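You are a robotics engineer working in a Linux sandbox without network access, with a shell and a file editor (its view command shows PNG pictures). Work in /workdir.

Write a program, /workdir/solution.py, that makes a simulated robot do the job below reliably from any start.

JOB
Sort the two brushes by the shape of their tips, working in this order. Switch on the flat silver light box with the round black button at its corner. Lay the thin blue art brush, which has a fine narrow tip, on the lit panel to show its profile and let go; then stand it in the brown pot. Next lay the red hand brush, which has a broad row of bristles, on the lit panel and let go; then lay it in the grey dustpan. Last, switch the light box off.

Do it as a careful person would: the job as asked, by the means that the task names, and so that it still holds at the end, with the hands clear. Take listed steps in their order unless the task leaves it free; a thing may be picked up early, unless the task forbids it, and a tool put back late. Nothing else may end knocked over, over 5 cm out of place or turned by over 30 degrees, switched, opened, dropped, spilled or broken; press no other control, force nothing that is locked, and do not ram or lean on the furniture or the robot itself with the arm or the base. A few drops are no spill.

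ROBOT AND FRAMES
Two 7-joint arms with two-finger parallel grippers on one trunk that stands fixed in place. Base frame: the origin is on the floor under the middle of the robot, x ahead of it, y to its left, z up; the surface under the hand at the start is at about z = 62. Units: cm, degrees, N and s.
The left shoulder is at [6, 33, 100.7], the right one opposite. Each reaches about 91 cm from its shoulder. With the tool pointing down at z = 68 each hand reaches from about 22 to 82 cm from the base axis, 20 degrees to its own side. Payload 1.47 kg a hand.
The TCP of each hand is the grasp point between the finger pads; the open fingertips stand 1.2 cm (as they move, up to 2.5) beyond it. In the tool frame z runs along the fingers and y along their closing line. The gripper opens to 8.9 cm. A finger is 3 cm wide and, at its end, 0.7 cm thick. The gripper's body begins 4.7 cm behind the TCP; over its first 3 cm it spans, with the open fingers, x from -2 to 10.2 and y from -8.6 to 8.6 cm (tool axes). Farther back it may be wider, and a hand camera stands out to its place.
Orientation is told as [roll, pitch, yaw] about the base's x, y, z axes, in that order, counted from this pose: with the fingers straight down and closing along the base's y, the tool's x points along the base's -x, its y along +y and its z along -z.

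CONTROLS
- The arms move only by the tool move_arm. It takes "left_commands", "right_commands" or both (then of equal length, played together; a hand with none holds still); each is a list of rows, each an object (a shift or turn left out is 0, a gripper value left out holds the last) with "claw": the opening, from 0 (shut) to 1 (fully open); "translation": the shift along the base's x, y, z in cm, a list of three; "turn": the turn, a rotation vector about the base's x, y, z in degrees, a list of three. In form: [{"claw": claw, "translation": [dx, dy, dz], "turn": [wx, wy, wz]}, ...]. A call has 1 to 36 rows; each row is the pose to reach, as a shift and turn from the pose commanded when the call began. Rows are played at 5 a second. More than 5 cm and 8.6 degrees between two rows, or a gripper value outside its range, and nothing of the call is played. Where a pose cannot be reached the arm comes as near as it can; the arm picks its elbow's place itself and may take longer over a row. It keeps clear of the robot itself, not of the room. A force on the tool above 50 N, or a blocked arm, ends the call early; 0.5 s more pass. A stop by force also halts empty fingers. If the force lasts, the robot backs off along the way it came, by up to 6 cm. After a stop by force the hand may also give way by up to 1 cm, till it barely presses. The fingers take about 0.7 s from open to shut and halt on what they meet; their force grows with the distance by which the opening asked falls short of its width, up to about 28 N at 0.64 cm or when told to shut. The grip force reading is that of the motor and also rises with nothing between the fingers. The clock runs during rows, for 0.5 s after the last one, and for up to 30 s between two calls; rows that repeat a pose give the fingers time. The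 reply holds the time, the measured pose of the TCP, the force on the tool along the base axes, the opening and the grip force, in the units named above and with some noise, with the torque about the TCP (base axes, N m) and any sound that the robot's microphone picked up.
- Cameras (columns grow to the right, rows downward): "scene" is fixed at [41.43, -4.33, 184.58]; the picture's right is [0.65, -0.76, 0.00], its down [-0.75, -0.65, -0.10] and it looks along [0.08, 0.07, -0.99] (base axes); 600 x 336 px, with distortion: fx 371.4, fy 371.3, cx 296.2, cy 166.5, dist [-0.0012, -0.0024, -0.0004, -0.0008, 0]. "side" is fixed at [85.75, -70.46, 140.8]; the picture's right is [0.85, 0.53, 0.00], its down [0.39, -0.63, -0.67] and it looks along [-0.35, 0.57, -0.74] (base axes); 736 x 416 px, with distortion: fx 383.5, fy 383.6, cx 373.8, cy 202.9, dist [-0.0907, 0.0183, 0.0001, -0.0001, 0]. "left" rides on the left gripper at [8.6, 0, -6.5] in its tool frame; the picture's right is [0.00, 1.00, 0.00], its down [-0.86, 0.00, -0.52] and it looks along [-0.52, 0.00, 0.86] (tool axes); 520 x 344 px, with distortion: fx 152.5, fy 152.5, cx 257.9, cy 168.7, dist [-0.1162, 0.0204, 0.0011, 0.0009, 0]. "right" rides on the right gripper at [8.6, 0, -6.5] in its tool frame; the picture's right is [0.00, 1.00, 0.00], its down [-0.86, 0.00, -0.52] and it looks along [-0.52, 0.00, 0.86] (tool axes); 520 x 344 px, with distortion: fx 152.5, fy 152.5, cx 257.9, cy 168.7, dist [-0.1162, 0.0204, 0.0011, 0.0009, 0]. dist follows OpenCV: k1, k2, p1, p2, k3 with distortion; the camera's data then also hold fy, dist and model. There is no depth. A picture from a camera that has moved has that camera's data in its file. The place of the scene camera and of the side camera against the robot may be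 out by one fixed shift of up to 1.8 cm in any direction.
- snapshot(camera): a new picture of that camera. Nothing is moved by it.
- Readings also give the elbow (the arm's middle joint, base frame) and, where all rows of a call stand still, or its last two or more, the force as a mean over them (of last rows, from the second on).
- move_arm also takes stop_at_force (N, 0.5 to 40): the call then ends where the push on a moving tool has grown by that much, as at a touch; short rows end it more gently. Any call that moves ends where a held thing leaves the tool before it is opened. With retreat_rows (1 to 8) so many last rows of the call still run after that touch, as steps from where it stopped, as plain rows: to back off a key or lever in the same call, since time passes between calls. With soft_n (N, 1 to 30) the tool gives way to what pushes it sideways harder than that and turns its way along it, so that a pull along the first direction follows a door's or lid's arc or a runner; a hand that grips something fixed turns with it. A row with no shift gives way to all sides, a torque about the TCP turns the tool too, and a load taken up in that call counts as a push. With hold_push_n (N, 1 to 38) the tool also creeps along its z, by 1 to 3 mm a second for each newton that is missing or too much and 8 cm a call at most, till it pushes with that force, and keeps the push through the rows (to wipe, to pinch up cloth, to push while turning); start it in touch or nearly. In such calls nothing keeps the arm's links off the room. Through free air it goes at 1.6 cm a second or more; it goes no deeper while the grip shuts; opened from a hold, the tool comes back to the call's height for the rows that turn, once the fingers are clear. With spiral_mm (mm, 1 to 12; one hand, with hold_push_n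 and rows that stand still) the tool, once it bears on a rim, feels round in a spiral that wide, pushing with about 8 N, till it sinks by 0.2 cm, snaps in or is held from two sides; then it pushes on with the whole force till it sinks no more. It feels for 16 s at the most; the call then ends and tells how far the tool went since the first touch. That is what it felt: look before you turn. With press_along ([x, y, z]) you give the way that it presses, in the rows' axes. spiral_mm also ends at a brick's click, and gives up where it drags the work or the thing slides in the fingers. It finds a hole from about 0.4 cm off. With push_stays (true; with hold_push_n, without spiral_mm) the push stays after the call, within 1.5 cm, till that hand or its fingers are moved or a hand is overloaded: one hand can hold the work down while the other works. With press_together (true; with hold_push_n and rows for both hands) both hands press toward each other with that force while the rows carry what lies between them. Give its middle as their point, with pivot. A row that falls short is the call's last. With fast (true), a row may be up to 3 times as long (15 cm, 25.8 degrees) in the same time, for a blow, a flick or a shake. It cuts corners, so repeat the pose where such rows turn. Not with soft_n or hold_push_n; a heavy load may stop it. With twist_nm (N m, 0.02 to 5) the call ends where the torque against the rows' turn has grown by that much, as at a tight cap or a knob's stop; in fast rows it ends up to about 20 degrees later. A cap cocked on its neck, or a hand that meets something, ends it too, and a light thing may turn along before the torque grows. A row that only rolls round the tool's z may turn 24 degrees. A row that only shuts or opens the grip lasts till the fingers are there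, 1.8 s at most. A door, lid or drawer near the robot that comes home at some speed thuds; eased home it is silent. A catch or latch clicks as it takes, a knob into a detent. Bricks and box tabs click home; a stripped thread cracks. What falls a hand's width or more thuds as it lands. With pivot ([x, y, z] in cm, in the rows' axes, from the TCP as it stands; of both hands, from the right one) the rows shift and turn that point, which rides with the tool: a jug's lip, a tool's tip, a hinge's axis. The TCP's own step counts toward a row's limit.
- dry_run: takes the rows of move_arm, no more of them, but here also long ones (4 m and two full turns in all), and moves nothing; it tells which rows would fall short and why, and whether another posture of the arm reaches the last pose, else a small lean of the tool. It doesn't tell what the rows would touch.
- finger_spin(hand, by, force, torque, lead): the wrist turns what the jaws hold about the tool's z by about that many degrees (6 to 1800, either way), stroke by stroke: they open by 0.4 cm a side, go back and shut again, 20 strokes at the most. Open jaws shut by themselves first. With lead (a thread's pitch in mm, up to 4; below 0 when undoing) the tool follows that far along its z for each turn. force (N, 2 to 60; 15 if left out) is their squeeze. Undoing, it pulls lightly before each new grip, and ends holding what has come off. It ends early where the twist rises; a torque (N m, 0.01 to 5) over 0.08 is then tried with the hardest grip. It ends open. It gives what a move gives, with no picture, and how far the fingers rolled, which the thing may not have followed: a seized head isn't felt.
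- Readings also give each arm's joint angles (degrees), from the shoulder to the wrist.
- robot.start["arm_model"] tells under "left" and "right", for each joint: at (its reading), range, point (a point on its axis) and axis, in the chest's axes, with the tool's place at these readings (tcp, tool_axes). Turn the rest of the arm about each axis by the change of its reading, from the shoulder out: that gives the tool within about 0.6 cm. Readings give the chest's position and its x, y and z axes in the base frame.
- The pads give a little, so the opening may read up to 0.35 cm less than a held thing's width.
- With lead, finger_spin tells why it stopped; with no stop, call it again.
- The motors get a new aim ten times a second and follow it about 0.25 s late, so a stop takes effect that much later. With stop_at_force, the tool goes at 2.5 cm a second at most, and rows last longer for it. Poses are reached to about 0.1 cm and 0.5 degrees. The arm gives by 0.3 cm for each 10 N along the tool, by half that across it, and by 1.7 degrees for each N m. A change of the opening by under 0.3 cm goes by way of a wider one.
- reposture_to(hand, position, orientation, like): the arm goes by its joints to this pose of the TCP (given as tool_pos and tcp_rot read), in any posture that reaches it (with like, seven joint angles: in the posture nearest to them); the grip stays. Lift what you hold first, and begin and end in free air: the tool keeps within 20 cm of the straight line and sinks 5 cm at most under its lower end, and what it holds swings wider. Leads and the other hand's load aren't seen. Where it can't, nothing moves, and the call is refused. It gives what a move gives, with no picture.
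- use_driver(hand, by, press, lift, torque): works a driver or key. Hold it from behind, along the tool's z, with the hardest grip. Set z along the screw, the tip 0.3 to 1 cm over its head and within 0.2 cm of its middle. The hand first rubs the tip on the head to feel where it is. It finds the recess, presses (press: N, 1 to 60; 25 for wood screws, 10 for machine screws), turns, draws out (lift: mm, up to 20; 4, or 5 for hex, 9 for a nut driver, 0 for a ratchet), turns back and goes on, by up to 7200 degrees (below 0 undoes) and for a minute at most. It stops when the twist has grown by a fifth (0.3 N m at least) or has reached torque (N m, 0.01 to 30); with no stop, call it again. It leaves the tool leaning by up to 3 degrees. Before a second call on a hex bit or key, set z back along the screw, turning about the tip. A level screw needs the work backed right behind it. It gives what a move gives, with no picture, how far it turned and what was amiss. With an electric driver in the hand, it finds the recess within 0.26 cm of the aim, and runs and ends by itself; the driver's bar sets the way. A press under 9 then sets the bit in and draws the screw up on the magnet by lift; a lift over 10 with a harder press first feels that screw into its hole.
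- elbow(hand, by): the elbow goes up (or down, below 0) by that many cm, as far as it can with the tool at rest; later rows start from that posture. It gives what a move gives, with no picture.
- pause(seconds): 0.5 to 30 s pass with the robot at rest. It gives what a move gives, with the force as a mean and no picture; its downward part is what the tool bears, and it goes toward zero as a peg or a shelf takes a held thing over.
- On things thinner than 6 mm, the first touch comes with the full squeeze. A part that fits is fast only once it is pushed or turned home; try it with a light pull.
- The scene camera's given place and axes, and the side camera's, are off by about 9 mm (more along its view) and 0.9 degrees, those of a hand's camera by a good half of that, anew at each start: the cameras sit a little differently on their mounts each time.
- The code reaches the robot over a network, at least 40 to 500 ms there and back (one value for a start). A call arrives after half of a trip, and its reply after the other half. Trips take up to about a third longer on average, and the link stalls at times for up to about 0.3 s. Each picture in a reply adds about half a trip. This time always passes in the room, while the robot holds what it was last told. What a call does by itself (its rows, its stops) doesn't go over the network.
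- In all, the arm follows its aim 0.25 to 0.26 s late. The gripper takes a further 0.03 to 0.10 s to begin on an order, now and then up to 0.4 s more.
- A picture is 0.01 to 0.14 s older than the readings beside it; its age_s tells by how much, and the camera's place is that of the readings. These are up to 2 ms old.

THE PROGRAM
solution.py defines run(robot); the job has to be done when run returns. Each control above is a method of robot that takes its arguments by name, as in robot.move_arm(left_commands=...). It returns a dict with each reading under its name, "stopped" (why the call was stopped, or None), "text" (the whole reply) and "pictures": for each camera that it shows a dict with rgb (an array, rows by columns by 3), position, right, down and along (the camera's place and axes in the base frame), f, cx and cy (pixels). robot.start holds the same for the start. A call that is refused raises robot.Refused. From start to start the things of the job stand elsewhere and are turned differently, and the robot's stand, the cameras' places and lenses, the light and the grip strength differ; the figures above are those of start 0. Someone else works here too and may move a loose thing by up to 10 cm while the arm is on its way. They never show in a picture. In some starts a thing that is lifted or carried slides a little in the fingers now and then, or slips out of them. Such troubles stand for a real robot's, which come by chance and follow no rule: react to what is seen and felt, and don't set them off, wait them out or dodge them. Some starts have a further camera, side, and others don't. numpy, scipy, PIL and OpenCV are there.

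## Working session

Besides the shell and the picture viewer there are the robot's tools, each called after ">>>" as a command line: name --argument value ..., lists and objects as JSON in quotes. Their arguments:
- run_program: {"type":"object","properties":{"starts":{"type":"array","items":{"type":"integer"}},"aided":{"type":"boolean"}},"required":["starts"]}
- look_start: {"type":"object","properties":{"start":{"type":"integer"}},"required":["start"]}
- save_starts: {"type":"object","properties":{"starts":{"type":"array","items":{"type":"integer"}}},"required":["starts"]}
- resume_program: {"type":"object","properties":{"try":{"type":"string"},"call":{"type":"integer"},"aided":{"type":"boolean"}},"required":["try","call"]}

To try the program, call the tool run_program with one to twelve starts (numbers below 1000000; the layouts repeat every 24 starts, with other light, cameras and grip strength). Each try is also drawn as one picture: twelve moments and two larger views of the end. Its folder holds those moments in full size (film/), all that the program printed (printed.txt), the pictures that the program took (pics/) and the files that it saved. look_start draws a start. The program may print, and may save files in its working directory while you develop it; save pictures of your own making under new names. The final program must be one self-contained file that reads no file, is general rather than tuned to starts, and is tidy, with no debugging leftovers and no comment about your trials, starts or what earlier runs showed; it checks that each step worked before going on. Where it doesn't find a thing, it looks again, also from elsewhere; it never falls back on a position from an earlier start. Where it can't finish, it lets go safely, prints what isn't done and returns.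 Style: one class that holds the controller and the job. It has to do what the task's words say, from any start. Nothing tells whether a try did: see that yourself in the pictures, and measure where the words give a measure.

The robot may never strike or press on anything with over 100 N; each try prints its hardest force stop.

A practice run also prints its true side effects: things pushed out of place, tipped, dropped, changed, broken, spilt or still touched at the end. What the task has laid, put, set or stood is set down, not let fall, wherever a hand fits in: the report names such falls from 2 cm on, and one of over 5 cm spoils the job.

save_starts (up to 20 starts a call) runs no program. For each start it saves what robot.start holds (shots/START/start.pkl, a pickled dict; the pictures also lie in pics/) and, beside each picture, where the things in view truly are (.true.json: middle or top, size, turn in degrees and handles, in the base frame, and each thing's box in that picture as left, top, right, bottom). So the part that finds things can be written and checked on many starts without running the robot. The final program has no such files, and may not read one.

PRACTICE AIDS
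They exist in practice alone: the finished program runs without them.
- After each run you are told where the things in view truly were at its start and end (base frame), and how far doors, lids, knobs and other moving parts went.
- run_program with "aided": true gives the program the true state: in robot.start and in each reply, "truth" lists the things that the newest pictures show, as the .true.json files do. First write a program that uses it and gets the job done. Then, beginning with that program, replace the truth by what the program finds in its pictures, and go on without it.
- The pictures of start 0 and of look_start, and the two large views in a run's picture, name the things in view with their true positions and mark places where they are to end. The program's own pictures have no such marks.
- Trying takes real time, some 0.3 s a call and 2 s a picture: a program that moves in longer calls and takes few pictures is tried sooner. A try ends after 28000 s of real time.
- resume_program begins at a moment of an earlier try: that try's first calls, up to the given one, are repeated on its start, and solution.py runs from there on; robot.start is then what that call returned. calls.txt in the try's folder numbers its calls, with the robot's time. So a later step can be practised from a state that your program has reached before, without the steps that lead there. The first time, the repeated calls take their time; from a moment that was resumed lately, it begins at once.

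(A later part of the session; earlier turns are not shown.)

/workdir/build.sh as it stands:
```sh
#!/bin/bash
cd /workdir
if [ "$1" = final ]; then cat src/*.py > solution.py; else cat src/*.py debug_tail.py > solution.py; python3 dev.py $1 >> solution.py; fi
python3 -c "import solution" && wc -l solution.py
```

```bash
cd /workdir; cat src/40_plan.py src/50_move.py
```

```text
    # ------------------------------------------------------------------ planning

    @staticmethod
    def strain(gap, margin):
        """A cost that is slight where a gap exceeds its margin, and 10 where none is left."""
        return 10 * np.exp(np.minimum(-3 * gap / margin, 4))

    def crowding(self, balls, without=()):
        """The cost of each row of balls for coming near the room and the things."""
        cost = np.zeros(len(balls))
        balls = balls.astype(np.float32)
        for name, pose in self.things.items():
            if name in without or name == self.held:
                continue
            margin, blocks = self.solids[self.form.get(name, name)]
            local = self.to_local(pose, balls[..., :3]).astype(np.float32)
            gap = np.inf
            for block in np.array(blocks, np.float32):
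                beyond = np.maximum(np.abs(local - block[:3]) - block[3:6], 0)
                flat = np.maximum(np.hypot(beyond[..., 0], beyond[..., 1]) - block[6], 0)
                gap = np.minimum(gap, np.hypot(flat, beyond[..., 2]))
            cost += self.strain((gap - balls[..., 3]).min(1), margin)
        return cost

    def awkwardness(self, hand, joints, misses, carried, without=()):
        """The cost of rows of joint angles: reach, joint stops, the other arm, the room and the things."""
        low, high = self.arms[hand]["range"].T
        room = np.minimum(joints - low, high - joints)
        room[:, 3] = np.minimum(joints[:, 3] - 40, room[:, 3])
        balls = self.arm_balls(hand, joints, carried)
        other = self.resting_balls(HANDS[hand == "left"])
        own = balls[:, 1::2, None]
        apart = np.linalg.norm(own[..., :3] - other[:, :3], axis=3) - own[..., 3] - other[:, 3]
        return (self.strain(room, 18).sum(1) + 10 * misses + self.strain(apart.min((1, 2)), 8)
                + self.crowding(balls, without))

    def rest_pose(self, hand, inward=0.0, tilt=0.0):
        """A high pose near the shoulder; swung inward, the hand camera overlooks the desk."""
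        yaw = self.wrap(self.things["desk"][3]) - SIDE[hand] * inward
        wrist = self.arms[hand]["points"][1] + 31 * self.heading(yaw) + [0, 0, 34]
        return self.backed_off([*wrist, yaw + SIDE[hand] * 28, tilt], -25)

    def resting_balls(self, hand):
        joints = self.posture(hand, self.rest_pose(hand)[None])[0]
        return self.arm_balls(hand, joints, np.array([[0, 0, -5, 8.0], [0, 0, -15, 7.0]]))[0]

    def pose_cost(self, hand, poses, opening, without):
        """The cost of working at tool poses (any array of them), coming in along the fingers."""
        cost = 0.0
        for distance in (0, 5, HOVER):
            near = self.backed_off(poses.reshape(-1, 5), distance)
            cost = np.maximum(cost, self.awkwardness(
                hand, *self.posture(hand, near), self.hand_balls(opening), without))
        for dead_end in self.dead_ends[hand]:
            alike = np.abs(self.wrap(near[:, 3:] - dead_end[3:])).max(1) < 12
            cost += 10 * (alike & (np.linalg.norm(near[:, :3] - dead_end[:3], axis=1) < HOVER))
        return cost.reshape(poses.shape[:-1])

    def grasps(self, name):
        """Ways to hold a brush, as tool poses in its frame, and how much each is disliked."""
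        form = self.form[name]
        heights = TIP_HEIGHTS[form]
        if name == "art brush":
            along, flip, tilt, height = self.grid(
                [-6.5, -3.5, -1, 0.5, 2, 5.5], [0, 180], [-48, -35, -22, 0, 20], heights).T
            dislike = np.abs(along + 0.5) * 0.12 + (tilt / 36) ** 2
        else:
            along, flip, tilt, height = self.grid(
                [1, 3, 5.5] if form == name else [4.5, 6.5], [0, 180], [-42, -30, -15, 0, 15, 25], heights).T
            dislike = np.abs(along - HAND_BALANCE) * 0.4 + np.abs(tilt) * 0.03 + height - heights[0]
        grasps = np.column_stack([along, 0 * along, 0 * along, flip, tilt])
        grasps[:, 2] = height + FINGER_CORNER * np.abs(np.sin(np.radians(tilt)))
        return self.backed_off(grasps, self.finger_reach(WIDTH[form])), dislike

    def jaws(self, name, skew=0):
        return min(1.2 * WIDTH[self.form[name]] + 2.0 + 0.06 * abs(skew), FULL_OPENING)

    def taking_pose(self, name, grasp, skew):
        """The tool pose for a grasp. Fingers set askew turn the brush into line as they shut."""
        reach = self.finger_reach(WIDTH[self.form[name]])
        tips = self.backed_off(grasp, -reach) + [0, 0, 0, skew, 0]
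        return self.compose(self.things[name], self.backed_off(tips, reach))

    def panel_margin(self, name, local):
        """How far a brush at these poses in the light box's frame lies inside the panel's edge."""
        balls = self.thing_balls(name)
        middles = self.to_base(local[..., None, :], balls[:, :3]) - PANEL_MIDDLE
        return (PANEL_HALF - np.abs(middles[..., :2]) - balls[:, 3:]).min((-1, -2))

    def places(self, name, target):
        """Poses at which a brush can be put down at the target, and their costs."""
        if target == "pot":
            places = self.compose(self.things[target], self.grid(0, 0, 0, np.arange(0, 360, 15)))
            return places, np.zeros(len(places))
        if target == "light box":
            local = self.grid(np.arange(-9, 6, 2.0), np.arange(-12, 13, 3.0), BOX_HEIGHT, np.arange(0, 360, 15))
            cost = self.strain(self.panel_margin(name, local), 3.0)
        else:
            local = self.grid(np.arange(3, 11, 1.0), np.arange(-6, 7, 1.0), PAN_FLOOR, np.arange(0, 360, 10))
            cost = 0.06 * np.sum((local[:, :2] - PAN_MIDDLE[:2]) ** 2, 1)
        places, cost = self.compose(self.things[target], local[cost < 4]), cost[cost < 4]
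        balls = self.thing_balls(name)
        middles = self.to_base(places[:, None], balls[:, :3])
        placed = np.dstack([middles, np.broadcast_to(balls[:, 3], middles.shape[:2])])
        cost += self.crowding(placed, self.touched(name, target))
        good = np.flatnonzero(cost < cost.min() + 1.5)
        good = good[np.argsort(np.linalg.norm(places[good, :2], axis=1))[:200]]
        if target == "light box":
            cost[good] += self.onward_cost(name, places[good])
        good = good[np.argsort(cost[good], kind="stable")[:70]]
        return places[good], cost[good]

    @staticmethod
    def touched(name, support):
        """What the fingers may come right up to, at work on a brush that lies on this support."""
        return (name, support) if support == "light box" else (name,)

    def endings(self, hand, name, target, grasps, places):
        """Tool poses [grasp, place] that put a brush down at these places of the target, and their costs."""
        jaws, touched = self.jaws(name), self.touched(name, target)
        if target != "pot":
            poses = self.compose(places, grasps[:, None])
            return poses, self.pose_cost(hand, poses, jaws, touched)
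        cos, sin = np.cos(np.radians(LEAN)), np.sin(np.radians(LEAN))
        along, _, above, flip, tilt = (grasps + [ART_HALF, 0, -ART_RADIUS, 0, 0]).T
        upright = np.column_stack([0.4 + along * sin - above * cos, 0 * along,
                                   POT_FLOOR + along * cos + above * sin, flip, tilt + 90 - LEAN])
        poses = self.compose(places, upright[:, None])
        fit = (flip == 0) & (tilt < -20) & (np.abs(along - 13.5) < 2)
        cost = np.full(poses.shape[:2], 99.0)
        if fit.any():
            cost[fit] = np.maximum(*[self.pose_cost(hand, poses[fit] + [0, 0, rise, 0, 0], jaws, touched)
                                     for rise in (0, POT_HEIGHT + 2)])
        return poses, cost

    def onward_cost(self, name, places):
        """For places on the panel, the least cost of taking a brush from there to where it belongs."""
        grasps, dislike = self.grasps(name)
        homes, fitting = self.places(name, HOME[name])
        best = np.full(len(places), TOO_COSTLY)
        for hand in HANDS:
            ending = dislike + (fitting + self.endings(hand, name, HOME[name], grasps, homes)[1]).min(1)
            fit = np.argsort(ending)[:min(12, (ending < TOO_COSTLY).sum())]
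            if len(fit):
                taking = self.endings(hand, name, "light box", grasps[fit], places)[1]
                best = np.minimum(best, (ending[fit, None] + taking).min(0))
        return best

    def plan_grasp(self, name, target):
        """The cost, hand, grasp and skew that best take a brush from where it lies to the target."""
        grasps, dislike = self.grasps(name)
        touched = self.touched(name, "light box" if self.things[name][2] > DESK_Z + 1 else "desk")
        places, fitting = self.places(name, target)
        skews = SKEWS.get(self.form[name], [0])
        plans = [(np.inf, None, None, 0)]
        for hand in HANDS:
            poses = self.wound(hand, [self.taking_pose(name, grasps, skew) for skew in skews])
            taking = dislike + [self.pose_cost(hand, row, self.jaws(name, skew), touched) + 2.5 * abs(skew) ** 0.2
                                for row, skew in zip(poses, skews)]
            fit = np.flatnonzero(taking.min(0) < 2 * TOO_COSTLY)
            if len(fit):
                way = taking[:, fit].argmin(0)
                ends, cost = self.endings(hand, name, target, grasps[fit], places)
                cost = taking[way, fit] + (cost + fitting + self.detour(hand, poses[way, fit, None], ends)).min(1)
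                plans.append((cost.min(), hand, grasps[fit[cost.argmin()]], skews[way[cost.argmin()]]))
        return min(plans, key=lambda plan: plan[0])

    def lies_badly(self, name):
        """Whether a brush had better be laid anew on the panel before it is taken to where it belongs."""
        cost = self.plan_grasp(name, HOME[name])[0]
        return cost > TOO_COSTLY / 2 and cost > self.plan_grasp(name, "light box")[0] + 2

    def plan_ending(self, target):
        """The cost and the tool pose at which the held brush is best put down at the target."""
        hand, name = self.holder, self.held
        places, fitting = self.places(name, target)
        ends, cost = self.endings(hand, name, target, self.grasp[None], places)
        cost = cost[0] + fitting + self.detour(hand, self.pose(hand), ends[0])
        return cost.min(), ends[0, cost.argmin()]

    def easiest(self, hand, poses):
        """Of some tool poses in free air, the one that suits the arm best, and its cost."""
        cost = self.awkwardness(hand, *self.posture(hand, poses), self.carried_balls(hand))
        cost += self.detour(hand, self.pose(hand), poses)
        return cost.min(), poses[cost.argmin()]

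    def detour(self, hand, start, ends):
        """A small cost for long ways and turns."""
        change = self.wound(hand, ends) - start
        return 0.02 * np.linalg.norm(change[..., :2], axis=-1) + 0.006 * np.abs(change[..., 3])

    def route(self, hand, goal):
        """The corners of a clear way for the tool from where it is to the goal."""
        start, goal = self.pose(hand), self.wound(hand, goal)
        middle = (start + goal) / 2
        routes = []
        for rise in (None, 0, 4, 9, 16):
            for aside in np.vstack([np.zeros(3), *[r * self.heading(np.arange(0, 360, 60)) for r in (9, 20)]]):
                corners = np.array([start, start, middle + [*aside, 0, 0], goal, goal])
                if rise is not None:
                    corners[1:4, 2] = max(start[2], goal[2]) + rise
                routes.append(corners)
                if aside.any() and rise in (0, 9):
                    routes.append(np.array([start, [*corners[2, :3], *start[3:]], corners[2],
                                            [*corners[2, :3], *goal[3:]], goal]))
        routes = np.array(routes)
        part = np.linspace(0, 1, 9)[1:, None]
        paths = (routes[:, :-1, None] * (1 - part) + routes[:, 1:, None] * part).reshape(len(routes), -1, 5)
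        joints, misses = self.follow(hand, self.joints(hand), paths)
        cost = self.awkwardness(hand, joints.reshape(-1, 7), 0.3 * misses.ravel(), self.carried_balls(hand))
        cost = cost.reshape(len(routes), -1)
        if hand == self.holder:
            cost += 1.5 * ~self.on_desk(paths[..., :3], -6.0)
        length = np.linalg.norm(np.diff(routes[..., :3], axis=1), axis=2).sum(1)
        best = (cost.max(1) + 2 * cost.mean(1) + 0.03 * length).argmin()
        if cost[best].max() > max(TOO_COSTLY, cost[best, 0] + 2):
            self.dead_ends[hand].append(goal)
            raise RuntimeError(f"no clear way for the {hand} hand")
        return routes[best, 1:]

    # ------------------------------------------------------------------ moving

    def send(self, hand, poses, opening=None, **options):
        """Play tool poses as the rows of one call; returns why it was stopped, or None."""
        tcp, tool = self.aim[hand]
        turns = Rotation.from_matrix(self.tool_axes(poses) @ tool.T).as_rotvec(degrees=True)
        rows = [{"translation": (pose[:3] - tcp).tolist(), "turn": turn.tolist()} for pose, turn in zip(poses, turns)]
        if opening is not None:
            rows = [dict(row, claw=opening / FULL_OPENING) for row in rows]
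        self.readings.update(self.robot.move_arm(**{hand + "_commands": rows}, **options))
        self.aim[hand] = poses[-1, :3], self.tool_axes(poses[-1])
        tcp, tool = self.measured(hand)
        astray = np.linalg.norm(tcp - self.aim[hand][0]) > 0.8 or np.abs(tool - self.aim[hand][1]).max() > 0.04
        if self.readings["stopped"] or astray:
            self.aim[hand] = tcp, tool
        self.check_hold()
        return self.readings["stopped"]

    def glide(self, hand, corners, opening=None):
        """Move through free air along tool poses, starting and stopping gently."""
        corners = np.vstack([self.pose(hand), corners])
        change = np.diff(corners, axis=0)
        stride = 2.5 if hand == self.holder else 4.0
        rows = np.maximum(np.linalg.norm(change[:, :3], axis=1) / stride, np.linalg.norm(change[:, 3:], axis=1) / 7.5)
        marks = np.append(0, np.cumsum(rows + 1e-6))
        calls = int(np.ceil(marks[-1] / 21))
        share = marks[-1] / calls
        speed = np.array([0.25, 0.5, 0.75] + [1] * int(np.ceil(max(share - 3, 0))) + [0.75, 0.5, 0.25, 0])
        for call in range(calls):
            times = share * (call + np.cumsum(speed) / speed.sum())
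            poses = np.column_stack([np.interp(times, marks, column) for column in corners.T])
            if self.send(hand, poses, opening):
                raise RuntimeError(f"the {hand} arm was stopped on its way")
        if np.linalg.norm(self.pose(hand)[:3] - corners[-1, :3]) > 1.0:
            raise RuntimeError(f"the {hand} arm fell short")

    def shift(self, hand, goal):
        """Glide straight to a nearby tool pose."""
        self.glide(hand, [self.wound(hand, goal, self.joints(hand)[6])])

    def creep(self, hand, goal, force):
        """Move straight to a tool pose, slowing toward its end; tells whether a touch ended the move."""
        start, goal = self.pose(hand), self.wound(hand, goal, self.joints(hand)[6])
        self.way_back.setdefault(hand, start)
        length = max(np.linalg.norm((goal - start)[:3]), 0.1)
        left = np.concatenate([np.arange(length - 0.3, 1.6, -max(0.5, length / 26)), np.arange(1.4, -0.1, -0.2)])
        poses = goal + (start - goal) * (left[left < length] / length)[:, None]
        return bool(self.send(hand, poses, stop_at_force=force))

    def withdraw(self, hand, goal=None):
        """Take a hand straight up from its work, the way it came or to a given pose."""
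        came_from = self.way_back.pop(hand, None)
        goal = came_from if goal is None else goal
        if goal is not None:
            self.shift(hand, goal)

    def set_jaws(self, hand, opening, rows=1):
        """Open or shut the fingers with the tool at rest; more rows make it slower."""
        openings = np.linspace(self.opening(hand), opening, rows + 1)[1:]
        commands = [{"claw": float(np.clip(value / FULL_OPENING, 0, 1))} for value in openings]
        self.readings.update(self.robot.move_arm(**{hand + "_commands": commands}))

    def check_hold(self):
        if self.held and self.opening(self.holder) < 0.3 * WIDTH[self.form[self.held]]:
            name = self.let_go()
            self.doubt[name] = np.inf
            raise RuntimeError(f"the {name} is not in the fingers")

    def let_go(self):
        """Note that the held brush now lies where the hand had it; returns its name."""
        name, tool = self.held, self.pose(self.holder)
        pose = np.array([0, 0, 0, tool[3] - self.grasp[3]])
        pose[:3] = tool[:3] - self.to_base(pose, self.grasp[:3])
        pose[2] = self.ground(pose[:3])
        self.things[name], self.doubt[name] = pose, 3.0
        self.holder = self.held = self.grasp = None
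        return name

    def unswivel(self, hand):
        """Bring the elbow back above the arm if it has swung out to a side."""
        like = self.posture(hand, self.pose(hand)[None])[0][0]
        like[6] = np.clip(like[6], -165, 165)
        cost = self.awkwardness(hand, np.linspace(self.joints(hand), like, 9), 0, self.carried_balls(hand))
        if abs(self.joints(hand)[2]) < 30 or cost.max() > max(TOO_COSTLY, cost[0] + 2):
            return
        try:
            self.readings.update(self.robot.reposture_to(
                hand=hand, position=self.readings[hand + "_tool_pos"],
                orientation=self.readings[hand + "_tcp_rot"], like=like.tolist()))
        except self.robot.Refused:
            return
        self.aim[hand] = self.measured(hand)

    def travel(self, hand, goal, opening=None):
        self.glide(hand, self.route(hand, goal), opening)

    def rest(self, hand):
        goal = self.rest_pose(hand)
        if np.abs(self.pose(hand) - self.wound(hand, goal)).max() > 2:
            self.travel(hand, goal, None if hand == self.holder else FULL_OPENING)
            if hand != self.holder:
                self.unswivel(hand)

    def reach(self, hand, goal, opening=None):
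        """Send a hand to a pose, with the other one out of its way."""
        self.rest(HANDS[hand == "left"])
        self.travel(hand, goal, opening)
```

```bash
cd /workdir; cat src/60_job.py; cat debug_tail.py dev.py hooks.py; cat ef.py ed.py
```

```text
    # ------------------------------------------------------------------ looking about

    def survey(self):
        """Find the light box, the desk, the lamp and the things to sort."""
        for turn in (0, 40, -80):
            for hand in HANDS if turn else ():
                self.shift(hand, self.pose(hand) + [0, 0, 0, turn, 0])
            pictures = {camera: self.snapshot(camera) for camera in CAMERAS}
            for hand in HANDS:
                self.calibrate(hand, [pictures[hand]])
            views = [self.make_view(camera, pictures[camera]) for camera in CAMERAS]
            if self.notice(views, "light box"):
                break
        else:
            raise RuntimeError("the light box was not found")
        self.things["desk"] = self.fit_desk(views)
        for name in MOVABLE:
            self.notice(views, name)
        for inward in (30, 10):
            for hand in HANDS:
                self.unswivel(hand)
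                self.travel(hand, self.rest_pose(hand, inward, 28))
            views = [self.look(camera) for camera in CAMERAS]
            if self.find_lamp(views):
                break
        for name in MOVABLE:
            self.notice(views, name, least_share=0.97)

    def overlook(self, place):
        """Pictures of a place on the desk from a free hand above it or, with no place, of the whole desk."""
        if place is None:
            for hand in HANDS:
                self.rest(hand)
            return [self.look(camera) for camera in CAMERAS]
        poses = np.array([[*(place[:2] - back * self.heading(yaw)[:2]), DESK_Z + height, yaw, tilt]
                          for back, height, tilt in ((4, 22, 0), (4, 27, 0), (12, 22, 20))
                          for yaw in range(0, 360, 30)])
        cost, pose, hand = min([(*self.easiest(hand, poses), hand) for hand in HANDS if hand != self.holder],
                               key=lambda plan: plan[0])
        if cost > TOO_COSTLY:
            return []
        self.reach(hand, pose, FULL_OPENING)
        return [self.look(hand)]

    def search(self, name):
        """Find a thing anywhere on the desk: round its last place, from above, and part by part."""
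        last = [self.things[name]] if name in self.things else []
        parts = self.to_base(self.things["desk"], self.grid([-16, 12], [-30, 0, 30], 0))
        for place in [*last, None, *parts]:
            self.doubt[name] = np.inf
            if not self.notice(self.overlook(place), name):
                continue
            if self.doubt[name] < 1.2 or name == "light box":
                return
            self.doubt[name] = np.inf
            if self.notice(self.overlook(self.things[name]), name, 13):
                return
        raise RuntimeError(f"the {name} was not found")

    def locate(self, name):
        if self.doubt.get(name, np.inf) == np.inf:
            self.search(name)

    def close_look(self, hand, name):
        """Look afresh from a hand at a thing, and at what stands round it; returns the picture."""
        view = self.look(hand)
        for other in MOVABLE:
            if other != name and other in self.things and other not in self.handled:
                self.notice([view], other, 12, 0.97)
        self.doubt[name] = np.inf
        if not self.notice([view], name, 13, 0.45):
            raise RuntimeError(f"the {name} is no longer where it was")
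        return view

    def glow(self, view):
        """How bright the panel looks, beside the desk and in itself."""
        points = PANEL_MIDDLE + self.grid(np.linspace(-10, 10, 15), np.linspace(-16, 16, 21), 0)
        level, tone, seen = self.sample(view, self.to_base(self.things["light box"], points), "level", "tone", "seen")
        if seen.mean() < 0.1:
            raise RuntimeError("the panel is out of sight")
        return np.median((tone.mean(1) + level / 250)[seen > 0.9])

    def between_fingers(self, hand, name):
        """Whether a brush still lies where the open fingers have come down."""
        view, form = self.look(hand), self.form[name]
        if name == "art brush":
            hit = self.spot(view, name, form, 4, 0.5)
            return bool(hit) and self.near(hit[0], self.things[name], 2.5, 10)
        poses = self.compose(self.things[name], self.grid([-1, 0, 1], [-0.5, 0, 0.5], 0, [-3, 0, 3]))
        score, share = self.agreement(view, self.shapes[form][-1], poses)
        return (score > 0.45 * share).any()

    def out_of_balance(self, hand):
        """Whether the wrist feels the hand brush to be held far from where it should be."""
        across = self.heading(self.pose(hand)[3] - self.grasp[3] + 90)
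        lever = 100 * across @ self.readings[hand + "_torque"] / HAND_WEIGHT
        return abs(HAND_BALANCE - lever - self.grasp[0]) > 4.5

    # ------------------------------------------------------------------ the job

    def switch(self, on):
        """Press the button with shut fingers, and see that the panel changes as wanted."""
        def presses():
            button = self.to_base(self.things["light box"], BUTTON)
            return self.backed_off(self.grid(*button, np.arange(0, 360, 15), 0), self.finger_reach(0))

        if self.shining == on:
            return
        self.locate("light box")
        plans = []
        for hand in HANDS:
            cost = self.pose_cost(hand, presses(), 0, ["light box"]) + self.detour(hand, self.pose(hand), presses())
            cost += 0.01 * np.abs(self.wrap(presses()[:, 3] - self.things["light box"][3] - 40))
            plans.append((cost.min(), hand, cost.argmin()))
        _, hand, best = min(plans)
        self.reach(hand, self.backed_off(presses()[best], HOVER + 6), 0)
        view = self.close_look(hand, "light box")
        before = self.glow(view)
        button = self.match(view, "button", self.to_base(self.things["light box"], BUTTON), 2.5)
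        if not button:
            self.doubt["light box"] = np.inf
            raise RuntimeError("the button was not found")
        press = np.append(button[0][:2], presses()[best, 2:])
        self.shift(hand, self.backed_off(press, 3))
        self.creep(hand, self.backed_off(press, -0.7), 5.0)
        self.withdraw(hand, self.backed_off(press, HOVER + 6))
        change = self.glow(self.look(hand)) - before
        if abs(change) > 0.2:
            self.shining = change > 0
        if self.shining != on:
            raise RuntimeError("the light box did not switch")

    def approach(self, name, target):
        """Bring a hand above a brush in a way that suits the target; returns the hand, its grasp and its skew."""
        for slack in (1.5, 2.0, 3.0, 3.0):
            cost, hand, grasp, skew = self.plan_grasp(name, target)
            if cost > 2 * TOO_COSTLY:
                self.doubt[name] = np.inf
                raise RuntimeError(f"no way to take the {name}")
            form, planned = self.form[name], self.taking_pose(name, grasp, skew)
            self.reach(hand, self.backed_off(planned, HOVER), self.jaws(name, skew))
            self.close_look(hand, name)
            if self.form[name] == form and self.near(self.taking_pose(name, grasp, skew), planned, slack, 8):
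                return hand, grasp, skew
        raise RuntimeError(f"the {name} was not seen to lie still")

    def grip(self, name, target):
        """Shut the fingers on a brush where it lies; tells whether they were in line with it."""
        hand, grasp, skew = self.approach(name, target)
        pose = self.taking_pose(name, grasp, skew)
        self.shift(hand, self.backed_off(pose, HOVER - 3))
        self.creep(hand, pose - [0, 0, 0.3 * (name == "art brush" and not skew), 0, 0], 2.5)
        if self.pose(hand)[2] > pose[2] + 0.6 or not self.between_fingers(hand, name):
            self.doubt[name] = np.inf
            raise RuntimeError(f"the {name} is not between the fingers")
        self.set_jaws(hand, 0, 2)
        self.holder, self.held, self.grasp = hand, name, grasp
        self.handled.add(name)
        self.check_hold()
        return not skew

    def pick(self, name, target):
        """Take a brush up; one that lies badly for the target is first laid anew, or turned where it lies."""
        self.locate(name)
        if target != "light box" and self.lies_badly(name):
            self.lay(name, "light box")
        if not self.grip(name, target):
            self.release()
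            self.grip(name, target)
        hand, pose = self.holder, self.pose(self.holder)
        self.withdraw(hand, pose + [0, 0, 4, 0, 0])
        if name == "hand brush" and self.out_of_balance(hand):
            self.set_down(pose)
            self.release()
            self.doubt[name] = np.inf
            raise RuntimeError(f"the {name} was taken by its end")

    def bring(self, name, target):
        """Carry a brush to just above the target; returns the tool pose at which to set it down."""
        self.locate(target)
        if not self.held:
            self.pick(name, target)
        hand = self.holder
        for _ in range(4):
            cost, pose = self.plan_ending(target)
            if cost > 2 * TOO_COSTLY:
                raise RuntimeError(f"no way to bring the {name} to the {target}")
            planned = self.things[target]
            outlook = hover = pose + [0, 0, POT_HEIGHT + 3 if target == "pot" else 8, 0, 0]
            if target == "pot":  # from straight above, it is out of the camera's sight
                outlook = self.easiest(hand, np.array([
                    hover - [*back * self.heading(pose[3]), 0, less] for back, less in ((12, 0), (7, 15), (2, 30))]))[1]
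            self.reach(hand, outlook)
            if target == "light box":
                return pose
            self.close_look(hand, target)
            if self.near(self.things[target], planned, 1.5, 5):
                change = np.append(self.things[target][:3] - planned[:3], [0, 0])
                self.shift(hand, hover + change - [0, 0, 1, 0, 0])
                return pose + change
        raise RuntimeError(f"the {target} was not seen to stand still")

    def set_down(self, pose):
        """Lower the held brush until it is borne; returns how far above the given pose that was."""
        hand = self.holder
        if not self.creep(hand, pose - [0, 0, 0.6, 0, 0], 2.0):
            self.creep(hand, pose - [0, 0, 1.8, 0, 0], 2.0)
        elif self.pose(hand)[2] > pose[2] + 0.8:
            self.creep(hand, pose, 4.0)  # levels a brush that hangs askew
        return self.pose(hand)[2] - pose[2]

    def release(self):
        hand = self.holder
        self.set_jaws(hand, self.jaws(self.let_go()), 3)
        self.withdraw(hand, self.backed_off(self.pose(hand), HOVER))

    def start_afresh(self, target):
        """After a bad fit at the target, lay the brush back on the panel so as to take it anew."""
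        name = self.held
        self.withdraw(self.holder)
        self.lay(name, "light box")
        self.doubt[target] = np.inf
        raise RuntimeError(f"the {name} did not go into the {target}")

    def lay(self, name, target):
        """Lay a brush on the panel or in the dustpan, let go, and see that it lies there."""
        pose = self.bring(name, target)
        hand = self.holder
        if self.set_down(pose) > 2.0 and target == "dustpan":
            self.start_afresh(target)
        self.release()
        view = self.close_look(hand, name)
        self.notice([view], target, 12)
        brush, place = self.things[name], self.things[target]
        local = np.append(self.to_local(place, brush[:3]), brush[3] - place[3])
        inside = (np.abs(local[:3] - PAN_MIDDLE) < 8).all() if target == "dustpan" else self.panel_margin(name, local) > -0.5
        if not inside:
            raise RuntimeError(f"the {name} does not lie well within the {target}")

    def stand(self, name, target):
        """Stand the art brush in the pot, tip up, let go, and see that it stands there."""
        if not self.held:
            self.locate(name)
            if self.form[name] == "standing brush":
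                return
        pose = self.bring(name, target)
        hand = self.holder
        if self.set_down(pose) > 5.0:
            self.start_afresh(target)
        pot = self.spot(self.look(hand), target, target, 6, 0.5)
        if not pot or not self.near(pot[0], self.things[target], 3.2):
            raise RuntimeError(f"the {name} has come down beside the {target}")
        self.release()
        self.close_look(hand, name)
        if self.form[name] != "standing brush":
            raise RuntimeError(f"the {name} does not stand in the {target}")

    def empty_hands(self):
        """Put a brush that is still held down on the panel."""
        if self.held:
            self.lay(self.held, "light box")

    def persist(self, step, *arguments):
        """Try a step several times, from clear poses; tells whether it came off."""
        for _ in range(6):
            try:
                for hand in HANDS:
                    self.withdraw(hand)
                step(*arguments)
                return True
            except (RuntimeError, self.robot.Refused) as trouble:
                print("Setback:", trouble)
        return False

    def run(self):
        steps = [("find the things", self.survey),
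                 ("switch the light box on", self.switch, True),
                 ("lay the art brush on the lit panel", self.lay, "art brush", "light box"),
                 ("stand the art brush in the pot", self.stand, "art brush", "pot"),
                 ("lay the hand brush on the lit panel", self.lay, "hand brush", "light box"),
                 ("lay the hand brush in the dustpan", self.lay, "hand brush", "dustpan"),
                 ("switch the light box off", self.switch, False)]
        while steps and self.persist(*steps[0][1:]):
            steps.pop(0)
        if "desk" in self.things:
            self.persist(self.empty_hands)
            if len(steps) > 1 and self.shining and self.persist(*steps[-1][1:]):
                steps.pop()
            for hand in HANDS:
                self.persist(self.rest, hand)
        print("Not done: " + "; ".join(step[0] for step in steps) if steps else "The job is done.")


def run(robot):
    BrushSorter(robot).run()


# ---- development wrapper
import time as _time, traceback as _tb
np.set_printoptions(precision=1, suppress=True, linewidth=200)
_NAMES = {"art brush": "art brush", "hand brush": "hand brush", "pot": "brush water pot", "dustpan": "dustpan", "light box": "light box"}
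class _Spy:
    def __init__(s, robot):
        s._r = robot; s.start = robot.start; s.Refused = robot.Refused; s.n = 0; s.T = {}; s.note(robot.start)
    def note(s, rep):
        t = rep.get("truth") or []
        s.fresh = {x["name"] for x in t}
        for x in t: s.T[x["name"]] = x
    def __getattr__(s, k):
        f = getattr(s._r, k)
        def g(**a):
            s.n += 1
            try: rep = f(**a)
            except s.Refused as e:
                print(f"#{s.n} {k} REFUSED {str(e)[:200]}"); raise
            if k == "snapshot":
                s.note(rep); print(f"#{s.n} snap {a['camera']}")
            else:
                h = a.get("hand") or ("left" if "left_commands" in a else "right")
                heard = [l for l in rep["text"].splitlines() if "heard" in l]
                print(f"#{s.n} {k[:4]} {h[0]} t{rep['time_s']:.0f} p{rep[h+'_tool_pos']} r{rep[h+'_tcp_rot']} F{rep[h+'_ft_force']} w{rep[h+'_width']} q{np.round(rep[h+'_joint angles']).astype(int).tolist()}", (rep["stopped"] or "")[:110], *heard)
            return rep
        return g
def _wrap(name, show):
    f = getattr(BrushSorter, name)
    def g(self, *a, **k):
        t = _time.process_time(); r = f(self, *a, **k); show(self, a, r, _time.process_time() - t); return r
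    setattr(BrushSorter, name, g)
def _noticed(self, a, r, t):
    n = a[1]; T = self.robot.T.get(_NAMES[n]); txt = ""
    if r and T and T.get("centre") and _NAMES[n] in self.robot.fresh:
        p = self.things[n]; txt = f"err {np.array(p[:2]) - T['centre'][:2]} {self.wrap(p[3] - T['yaw'] - 90 * (n == 'light box')) * (n != 'pot'):.0f} tilt {T.get('tilt')}"
    print(f"   {n}: {r} {self.things.get(n)} {self.form.get(n) if self.form.get(n) != n else ''} d{self.doubt.get(n, 99):.1f} sc {self._sc} {txt}"); self._sc = []
def _matched(self, a, r, t):
    if a[1] != "button": self._sc.append((round(r[1], 2), round(r[2], 2)) if r else 0)
BrushSorter._sc = []
_wrap("match", _matched); _wrap("notice", _noticed)
for _n in ("plan_grasp", "plan_ending", "find_lamp", "glow", "between_fingers", "out_of_balance", "set_down"):
    _wrap(_n, lambda self, a, r, t, n=_n: print(f"   {n} {[x for x in a if isinstance(x, str)]} -> {r} {self.things.get('lamp') if n == 'find_lamp' else ''} ({t:.1f}s)"))
import copy as _copy, pickle as _pickle, sys as _sys
_LOG = []
def _looked(self, a, r, t):
    _LOG.append(_copy.deepcopy(dict(call=self.robot.n, camera=a[0], why=[_sys._getframe(k).f_code.co_name for k in (3, 4)],
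        readings={k: v for k, v in self.readings.items() if k not in ("pictures", "truth", "arm_model")},
        truth={k: v for k, v in self.robot.T.items() if k in self.robot.fresh},
        state={k: getattr(self, k) for k in ("things", "doubt", "form", "holder", "held", "grasp", "camera_shift", "wood", "solids", "handled")})))
    T = self.robot.T.get(self.held)
    if T and self.held in self.robot.fresh and T.get("centre"):
        tcp, tool = self.measured(self.holder); mid = (np.array([0, 0, 0.5 if self.held == "art brush" else 3.9]) - self.grasp[:3]) @ self.tool_axes(self.grasp)
        print(f"   in hand: off {(np.array(T['centre']) - tcp) @ tool - mid} tilt {T.get('tilt')}")
_wrap("snapshot", _looked)
def _hooks(B, cfg):
    print("DEV", cfg)
    plan, grasps, reach, skews = B.plan_grasp, B.grasps, B.reach, dict(SKEWS)
    def plan_grasp(name, target):
        want = cfg.get(("force", name, target)) if name not in B.handled or target != "light box" and not cfg.get(("once", name)) else None
        if not want: return plan(name, target)
        SKEWS[name] = want[1]
        def g(n):
            G, d = grasps(n); return G, d + 6 * (G[:, 4] != want[0])
        B.grasps = g
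        try: r = plan(name, target)
        finally: B.grasps = grasps; SKEWS.update(skews)
        return (0, *r[1:])
    def reach2(hand, goal, opening=None):
        f = _sys._getframe(1)
        key = ("drop", B.held, f.f_locals.get("target")) if f.f_code.co_name == "bring" else None
        if key in cfg:
            share, roll = cfg.pop(key); B.rest(HANDS[hand == "left"])
            corners = np.vstack([B.pose(hand), B.route(hand, goal)]); k = int(share * 4)
            B.glide(hand, np.vstack([corners[1:k + 1], corners[k] + (share * 4 - k) * (corners[k + 1] - corners[k])]))
            t = B.heading(B.pose(hand)[3]) * roll; n = int(abs(roll) // 8) + 1
            B.robot.move_arm(**{hand + "_commands": [{"turn": (t * (i + 1) / n).tolist()} for i in range(n)]})
            B.robot.move_arm(**{hand + "_commands": [{"claw": 0.9}] * 3})
            B.readings.update(B.robot.move_arm(**{hand + "_commands": [{"turn": (-t * (i + 1) / n).tolist(), "claw": 0} for i in range(n)] + [{"turn": (-t).tolist()}] * 5}))
            B.check_hold()
        reach(hand, goal, opening)
    B.plan_grasp, B.reach = plan_grasp, reach2
    if any(k[0] == "force" for k in cfg): B.lies_badly = lambda name: False
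def run(robot):
    B = BrushSorter(_Spy(robot))
    for key, cfg in DEV:
        if np.abs(np.array(robot.start["left_tool_pos"] + robot.start["right_tool_pos"]) - key).max() < 0.5: _hooks(B, cfg)
    try: B.run()
    except Exception: _tb.print_exc()
    _pickle.dump(dict(log=_LOG, start={k: v for k, v in robot.start.items() if k != "pictures"}), open("record.pkl", "wb"))
    print("\n".join(["."] * 3 + [" " * 2600]))
import pickle,sys
A,H,L,P,D='art brush','hand brush','light box','pot','dustpan'
C={}
if sys.argv[1:]==['hooks']: exec(open('hooks.py').read())
out=[]
for s,c in C.items():
    st=pickle.load(open(f'shots/{s}/start.pkl','rb')); out.append((list(st['left_tool_pos'])+list(st['right_tool_pos']),c))
print('\nDEV =',out)
C={37:{('force',A,L):(-35,(-45,45)),('drop',H,L):(0.9,-35)},
   38:{('drop',H,L):(0.5,35)},
   40:{('drop',H,D):(0.3,-35)}}
# forms of the hand brush on recorded runs
import sys; from rp import *
name='hand brush'; F=M.LOOKS_ONCE_HANDLED[name]; rows=[]; seen=set()
for run in runs(sys.argv[1:]):
    for e in shots(run):
        if e['state']['held']==name or e['camera']=='scene' and e['call']<10: continue
        T=true_pose(e,name)
        if T is None or name not in e['state']['things'] or 'desk' not in e['state']['things']: continue
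        o=np.array(e['readings'].get(e['camera']+'_tool_pos',[0,0,0])); key=(run,e['camera'],*np.round(o/3),*np.round(T[:2]))
        if key in seen or np.linalg.norm(o[:2]-T[:2])>14 or o[2]<T[2]+8: continue
        seen.add(key)
        B,v,p=e['make'](); B.things[name]=np.array([T[0]+2,T[1]-3,62,0]); out=[]
        for f in F:
            h=B.spot(v,name,f,13,0.45); out.append(h)
        if not any(out): print(run,e['call'],T[4],'NONE'); continue
        k=max(range(4),key=lambda i:-9 if not out[i] else out[i][1]-0.05*0.7/out[i][2]**3); h=out[k]
        err=B.to_local(np.array([T[0],T[1],T[2],T[3]]),h[0][:3])
        ok=(k==0 and T[4]<30) or (k==1 and T[4]>150) or (k>1 and 60<T[4]<130)
        print(run[4:],e['call'],f'tilt {T[4]:.0f}',k,'' if ok else 'WRONG',err,f'{B.wrap(h[0][3]-T[3]):.0f}',[(round(x[1],2),round(x[2],2)) if x else 0 for x in out])
def sub(p,a,b,n=1):
    p='/workdir/src/'+p; s=open(p).read(); assert a in s,(p,a); open(p,'w').write(s.replace(a,b) if n==0 else s.replace(a,b,n))
def between(p,a,b,new):
    p='/workdir/src/'+p; s=open(p).read(); i=s.index(a); j=s.index(b,i) if b else len(s); open(p,'w').write(s[:i]+new+s[j:])
```

```bash
cd /workdir; cat rp.py mm.py lg.py sb.sh; ls runs; ./build.sh hooks; python3 ef.py 'runs/018*38*' | cut -c1-200
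```

```text
# replay harness: recorded snapshots with the state at that moment
import sys,glob,pickle,json,types,copy,os,numpy as np,cv2
src=''.join(open(f).read() for f in sorted(glob.glob('/workdir/src/*.py')))
M=types.ModuleType('m'); exec(src,M.__dict__)
np.set_printoptions(precision=1,suppress=True,linewidth=220)
NAMES={"art brush":"art brush","hand brush":"hand brush","pot":"brush water pot","dustpan":"dustpan","light box":"light box"}
class R:
    Refused=KeyError
    def __init__(s,st): s.start=st
def pic(f):
    j=json.load(open(f[:-4]+'.json')); j['rgb']=cv2.imread(f)[...,::-1].copy(); return j
def shots(run):
    rec=pickle.load(open(f'/workdir/runs/{run}/record.pkl','rb'))
    fs=[f for f in sorted(glob.glob(f'/workdir/runs/{run}/pics/*.png')) if not os.path.basename(f).startswith('000_')]
    B0=M.BrushSorter(R(rec['start']))
    for k in ('scene','left','right'): B0.make_view(k,pic(f'/workdir/runs/{run}/pics/000_{k}.png'))
    for f,e in zip(fs,rec['log']):
        e['file']=f; e['run']=run
        def make(e=e,f=f):
            B=copy.copy(B0); B.rays=B0.rays; B.readings=dict(e['readings'])
            for k,v in copy.deepcopy(e['state']).items():
                if k=='solids': v={**v,**M.SOLIDS}
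                k=='wood' or setattr(B,k,v)
            p=pic(f); return B,B.make_view(e['camera'],p),p
        e['make']=make
        yield e
def true_pose(e,name):
    T=e['truth'].get(NAMES[name])
    if not T or not T.get('centre'): return None
    return np.array([*T['centre'],T['yaw']+90*(name=='light box'),T.get('tilt',0)])
def runs(pats): return [os.path.basename(os.path.dirname(f)) for p in pats for f in sorted(glob.glob(f'/workdir/runs/{p}/record.pkl'))]
# montage by run:call
import sys; from rp import *; from mont import mont
ims=[];labs=[]
for a in sys.argv[2:]:
    run,calls=a.split(':'); calls=[int(c) for c in calls.split(',')]
    for e in shots(run):
        if e['call'] in calls: ims.append(cv2.resize(cv2.imread(e['file']),(520,344))); labs.append(f"{run[4:]} #{e['call']} {e['camera']}")
cv2.imwrite('v/a.jpg',mont(ims,int(sys.argv[1]),labs),[1,88])
import sys,re
for d in sys.argv[1].split(','):
    lo,hi=(map(int,sys.argv[2].split('-')) if len(sys.argv)>2 else (0,999)); n=0
    for l in open(f'runs/{d}/printed.txt'):
        m=re.match(r'#(\d+)',l)
        if m: n=int(m[1])
        if lo<=n<=hi and not (len(sys.argv)>3 and re.match(r'   (pot|dustpan|hand brush|art brush|light box):',l)): print(l.rstrip().replace('the force on the tool changed by as much as was asked;','').replace('np.float64','')[:210])
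for d in runs/$1_*; do echo "${d#runs/}: $(awk '/^#/{n=$1} /Setback|Not done|job is done|Trace/{print n" "$0}' $d/printed.txt | sed 's/Setback: //' | uniq -c -f1 | tr -s ' ' | cut -c1-110 | tr '\n' ';')"; done
003_start0
004_start1
007_start0
007_start1
008_start0
008_start1
009_start0
009_start1
010_start0
010_start1
010_start2
010_start3
011_start2
012_start0
012_start2
013_start10
013_start11
013_start12
013_start13
013_start14
013_start15
013_start4
013_start5
013_start6
013_start7
013_start8
013_start9
014_start10
014_start11
014_start12
014_start13
014_start14
014_start16
014_start4
014_start5
014_start6
014_start7
014_start8
014_start9
015_start8
016_start10
016_start17
016_start18
016_start19
016_start2
016_start20
016_start21
016_start22
016_start23
016_start3
017_start2
017_start23
017_start24
017_start37
017_start38
017_start40
018_start23
018_start37
018_start38
018_start40
1379 solution.py
```

```bash
cd /workdir; ls runs/018_start38 runs/018_start38/pics | head -60; python3 ef.py '018*38*' | cut -c1-200; python3 lg.py 018_start38 85-112
```

```text
runs/018_start38:
calls.txt
film
film.png
pics
printed.txt
record.pkl
solution.py

runs/018_start38/pics:
000_left.json
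000_left.png
000_right.json
000_right.png
000_scene.json
000_scene.png
000_side.json
000_side.png
001_scene.json
001_scene.png
002_left.json
002_left.png
003_right.json
003_right.png
010_scene.json
010_scene.png
011_left.json
011_left.png
012_right.json
012_right.png
016_right.json
016_right.png
022_right.json
022_right.png
026_right.json
026_right.png
031_right.json
031_right.png
040_right.json
040_right.png
047_left.json
047_left.png
051_left.json
051_left.png
057_left.json
057_left.png
061_left.json
061_left.png
065_left.json
065_left.png
072_right.json
072_right.png
076_right.json
076_right.png
086_right.json
086_right.png
089_right.json
089_right.png
091_right.json
091_right.png
start38 10 tilt 0 1 WRONG [ 1.8 -3.1 -3.9] -169 [0, (0.4, 0.71), 0, 0]
start38 53 tilt 0 0  [ 0.6 -0.  -3.9] 0 [(0.94, 0.94), (0.48, 0.8), (0.53, 0.97), 0]
start38 64 tilt 90 3  [-0.2  1.  -1.8] 0 [(0.62, 1.0), (0.8, 0.91), (0.64, 1.0), (0.96, 0.98)]
start38 66 tilt 90 3  [-0.3  1.2 -1.8] 2 [(0.56, 0.79), (0.72, 1.0), (0.7, 0.97), (0.85, 0.9)]
start38 68 tilt 90 3  [ 0.2  1.1 -1.8] 1 [(0.55, 0.66), (0.68, 1.0), (0.63, 0.84), (0.87, 0.87)]
start38 78 tilt 90 3  [-0.1  1.3 -1.8] -0 [(0.48, 0.68), (0.65, 1.0), (0.57, 0.97), (0.8, 0.87)]
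start38 80 tilt 90 3  [-1.   1.1 -1.8] 1 [(0.5, 0.63), (0.62, 1.0), (0.64, 1.0), (0.81, 0.87)]
start38 90 tilt 90 3  [-0.9  1.1 -1.8] 3 [(0.43, 0.63), (0.6, 0.96), (0.63, 1.0), (0.81, 0.87)]
start38 101 tilt 90 3  [ 0.3  0.4 -4. ] 0 [(0.59, 1.0), (0.63, 1.0), (0.52, 1.0), (0.92, 1.0)]
start38 104 tilt 90 3  [-3.   1.2 -4. ] 2 [(0.62, 0.97), (0.78, 1.0), (0.65, 1.0), (0.89, 1.0)]
start38 106 tilt 90 3  [-3.2  1.  -4. ] 2 [(0.65, 1.0), (0.75, 1.0), (0.65, 1.0), (0.92, 1.0)]
start38 111 tilt 90 3  [-0.9  0.9 -4. ] 1 [(0.64, 1.0), (0.69, 1.0), (0.62, 1.0), (0.89, 1.0)]
start38 126 tilt 90 3  [-0.2  1.1 -4. ] 0 [(0.66, 1.0), (0.76, 1.0), (0.65, 1.0), (0.9, 1.0)]
start38 135 tilt 90 3  [-2.4  1.3 -4. ] 2 [(0.63, 1.0), (0.84, 1.0), (0.65, 1.0), (0.94, 1.0)]
#85 move r t214 p[61.17, 3.76, 71.24] r[-0.2, -14.7, 90.6] F[1.1, -0.3, -1.6] w6.07 q[-114, -70, 126, 79, 76, 62, 83]
   out_of_balance ['right'] -> False  (0.0s)
   plan_ending ['light box'] -> ((4.562233346497194), array([61.4,  9.5, 67.2, 90.6, 15. ]))  (0.7s)
#86 move r t216 p[61.36, 9.5, 75.1] r[-0.2, -14.7, 90.6] F[-0.4, -1.6, -2.0] w6.07 q[-115, -70, 124, 69, 73, 66, 92]
#87 move r t221 p[61.41, 9.46, 67.32] r[-0.2, -14.7, 90.6] F[-0.2, -0.2, -2.5] w6.07 q[-117, -78, 128, 65, 77, 61, 91] stopped in row 20 (right hand):  the commanded pose now
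   set_down [] -> 0.07121320230631056  (0.0s)
#88 move r t223 p[61.41, 9.54, 67.33] r[-0.2, -14.7, 90.6] F[-0.2, -0.1, -0.2] w8.56 q[-117, -78, 128, 65, 77, 62, 91]
#89 move r t225 p[61.35, 6.59, 79.01] r[0.3, -14.8, 90.5] F[0.3, -0.6, -0.6] w8.56 q[-113, -66, 120, 75, 72, 70, 89]
#90 snap right
   pot: False [42.2 39.1 62.   0. ]  d0.7 sc [0]
   dustpan: False [ 64.6 -36.8  62.  353.8]  d1.4 sc [0]
   hand brush: True [61.1  5.6 64.2 92.7] brush on its right d0.9 sc [(0.44, 0.63), (0.54, 1.0), (0.69, 0.87)] err [-1.1 -0.5] 2 tilt 90
   light box: False [66.4  5.6 62.   0.6]  d1.6 sc [0, 0]
   plan_grasp ['hand brush', 'dustpan'] -> ((5.3852967814521335), 'right', array([ 4.,  0.,  3.,  0., 15.]), 0)  (0.4s)
   plan_grasp ['hand brush', 'dustpan'] -> ((5.3852967814521335), 'right', array([ 4.,  0.,  3.,  0., 15.]), 0)  (0.4s)
#91 move r t229 p[61.03, 6.49, 78.94] r[0.2, -14.9, 92.7] F[0.5, 0.0, -0.4] w8.56 q[-113, -65, 121, 75, 72, 70, 87]
#92 snap right
   pot: False [42.2 39.1 62.   0. ]  d0.7 sc [0]
   dustpan: False [ 64.6 -36.8  62.  353.8]  d1.4 sc [0]
   hand brush: True [61.3  5.1 64.2 91.7] brush on its right d0.8 sc [(0.47, 0.63), (0.61, 0.96), (0.69, 0.87)] err [-0.9 -1. ] 1 tilt 90
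#93 move r t232 p[61.2, 6.78, 76.01] r[0.2, -14.8, 91.8] F[0.2, 0.4, 0.6] w8.56 q[-113, -68, 122, 74, 74, 68, 87]
#94 move r t237 p[61.09, 8.98, 67.38] r[0.2, -14.8, 91.7] F[-0.3, -1.3, 0.2] w8.56 q[-116, -78, 126, 66, 79, 63, 89]
#95 snap right
   between_fingers ['right', 'hand brush'] -> True  (0.0s)
#96 move r t239 p[61.07, 9.05, 67.48] r[0.0, -15.1, 91.7] F[1.7, -0.4, 2.1] w6.09 q[-116, -78, 126, 67, 79, 62, 88]
#97 move r t241 p[60.98, 9.06, 71.59] r[0.3, -15.0, 91.7] F[1.0, 0.5, -2.6] w6.09 q[-115, -74, 124, 69, 77, 66, 89]
   out_of_balance ['right'] -> False  (0.0s)
   plan_ending ['dustpan'] -> ((4.521270173513031), array([ 70.5, -38.1,  65.3, 473.8,  15. ]))  (0.1s)
#98 move r t245 p[68.78, -17.63, 73.11] r[0.3, -15.0, 91.7] F[0.4, 0.1, 1.3] w5.37 q[-135, -69, 122, 78, 75, 72, 63]
#99 move r t246 p[68.86, -17.59, 73.19] r[0.2, -15.0, 91.8] F[0.3, 0.2, 0.2] w0.01 q[-135, -69, 122, 78, 75, 72, 63] stopped in row 1 (right hand): the held thing left the tool; the commanded pose is now the me
Setback: the hand brush is not in the fingers
#100 move r t248 p[68.97, -25.67, 84.14] r[-0.2, -0.1, 90.0] F[0.3, 0.8, 0.2] w8.88 q[-131, -64, 109, 79, 61, 78, 68]
#101 snap right
   hand brush: True [ 74.6 -20.5  62.  288.1]  d0.9 sc [(0.59, 1.0), 0, 0] err [1.3 0.6] -177 tilt 90
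   plan_grasp ['hand brush', 'dustpan'] -> ((5.357935030102475), 'right', array([ 0.4,  0. ,  6.5,  0. , 15. ]), 0)  (0.7s)
   plan_grasp ['hand brush', 'dustpan'] -> ((5.357935030102475), 'right', array([ 0.4,  0. ,  6.5,  0. , 15. ]), 0)  (0.7s)
#102 move r t255 p[66.82, -14.07, 84.16] r[-0.1, -7.3, -173.5] F[-0.5, -0.6, 0.9] w6.42 q[-133, -61, 122, 66, 48, 84, -11]
#103 move r t260 p[73.58, -18.05, 79.97] r[0.0, -14.9, -72.1] F[-0.8, 0.6, 0.2] w6.42 q[-139, -66, 132, 60, 30, 67, -104]
#104 snap right
   pot: False [42.2 39.1 62.   0. ]  d0.7 sc [0]
   dustpan: True [ 64.7 -37.3  62.  352.1]  d1.2 sc [(0.75, 0.98)] err [-0.4 -0.1] -2 tilt 0
   hand brush: True [ 73.3 -24.8  62.  104.9] brush on its right d0.8 sc [(0.63, 0.99), (0.65, 1.0), (0.79, 1.0)] err [-0.  -3.7] -0 tilt 90
   plan_grasp ['hand brush', 'dustpan'] -> ((4.899549295580012), 'right', array([  4.5,   0. ,   2.8, 180. ,   0. ]), 0)  (0.4s)
#105 move r t263 p[72.07, -20.54, 76.7] r[-0.2, 0.1, -75.0] F[-0.7, 0.0, -0.3] w8.6 q[-146, -62, 139, 67, 40, 65, -112]
#106 snap right
   pot: False [42.2 39.1 62.   0. ]  d0.7 sc [0]
   dustpan: True [ 64.7 -37.2  62.  352.2]  d1.1 sc [(0.8, 0.97)] err [-0.4 -0. ] -2 tilt 0
   hand brush: True [ 73.1 -24.5  62.  106.6] brush on its right d0.7 sc [(0.65, 1.0), (0.65, 1.0), (0.83, 1.0)] err [-0.2 -3.4] 2 tilt 90
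#107 move r t266 p[71.76, -20.2, 73.82] r[0.2, -0.1, -73.7] F[-0.5, -0.4, -0.5] w8.6 q[-146, -64, 142, 69, 40, 60, -114]
#108 move r t271 p[71.78, -20.3, 65.53] r[0.3, -0.1, -73.7] F[0.5, -0.2, 1.9] w8.6 q[-148, -73, 144, 65, 43, 55, -114] stopped in row 22 (right hand):  the commanded pose now
Setback: the hand brush is not between the fingers
#109 move r t273 p[71.71, -20.11, 73.62] r[-0.2, 0.1, -73.7] F[0.1, 0.7, 0.3] w8.6 q[-145, -64, 140, 68, 41, 62, -114]
#110 move r t275 p[71.18, -21.05, 83.9] r[-0.3, 0.1, -59.6] F[-0.3, -0.3, 0.1] w8.88 q[-145, -54, 139, 69, 34, 69, -126]
#111 snap right
   hand brush: True [ 74.6 -21.5  62.  288.3]  d0.9 sc [(0.64, 1.0), 0, 0] err [ 1.3 -0.4] -177 tilt 90
   plan_grasp ['hand brush', 'dustpan'] -> ((6.2717329572713325), 'right', array([ 0.4,  0. ,  6.5,  0. , 15. ]), 0)  (0.6s)
   plan_grasp ['hand brush', 'dustpan'] -> ((6.2717329572713325), 'right', array([ 0.4,  0. ,  6.5,  0. , 15. ]), 0)  (0.6s)
#112 move r t280 p[73.68, -18.84, 80.0] r[-0.4, -14.7, -71.2] F[0.4, 0.9, 0.1] w6.39 q[-140, -66, 132, 60, 30, 67, -105]
```

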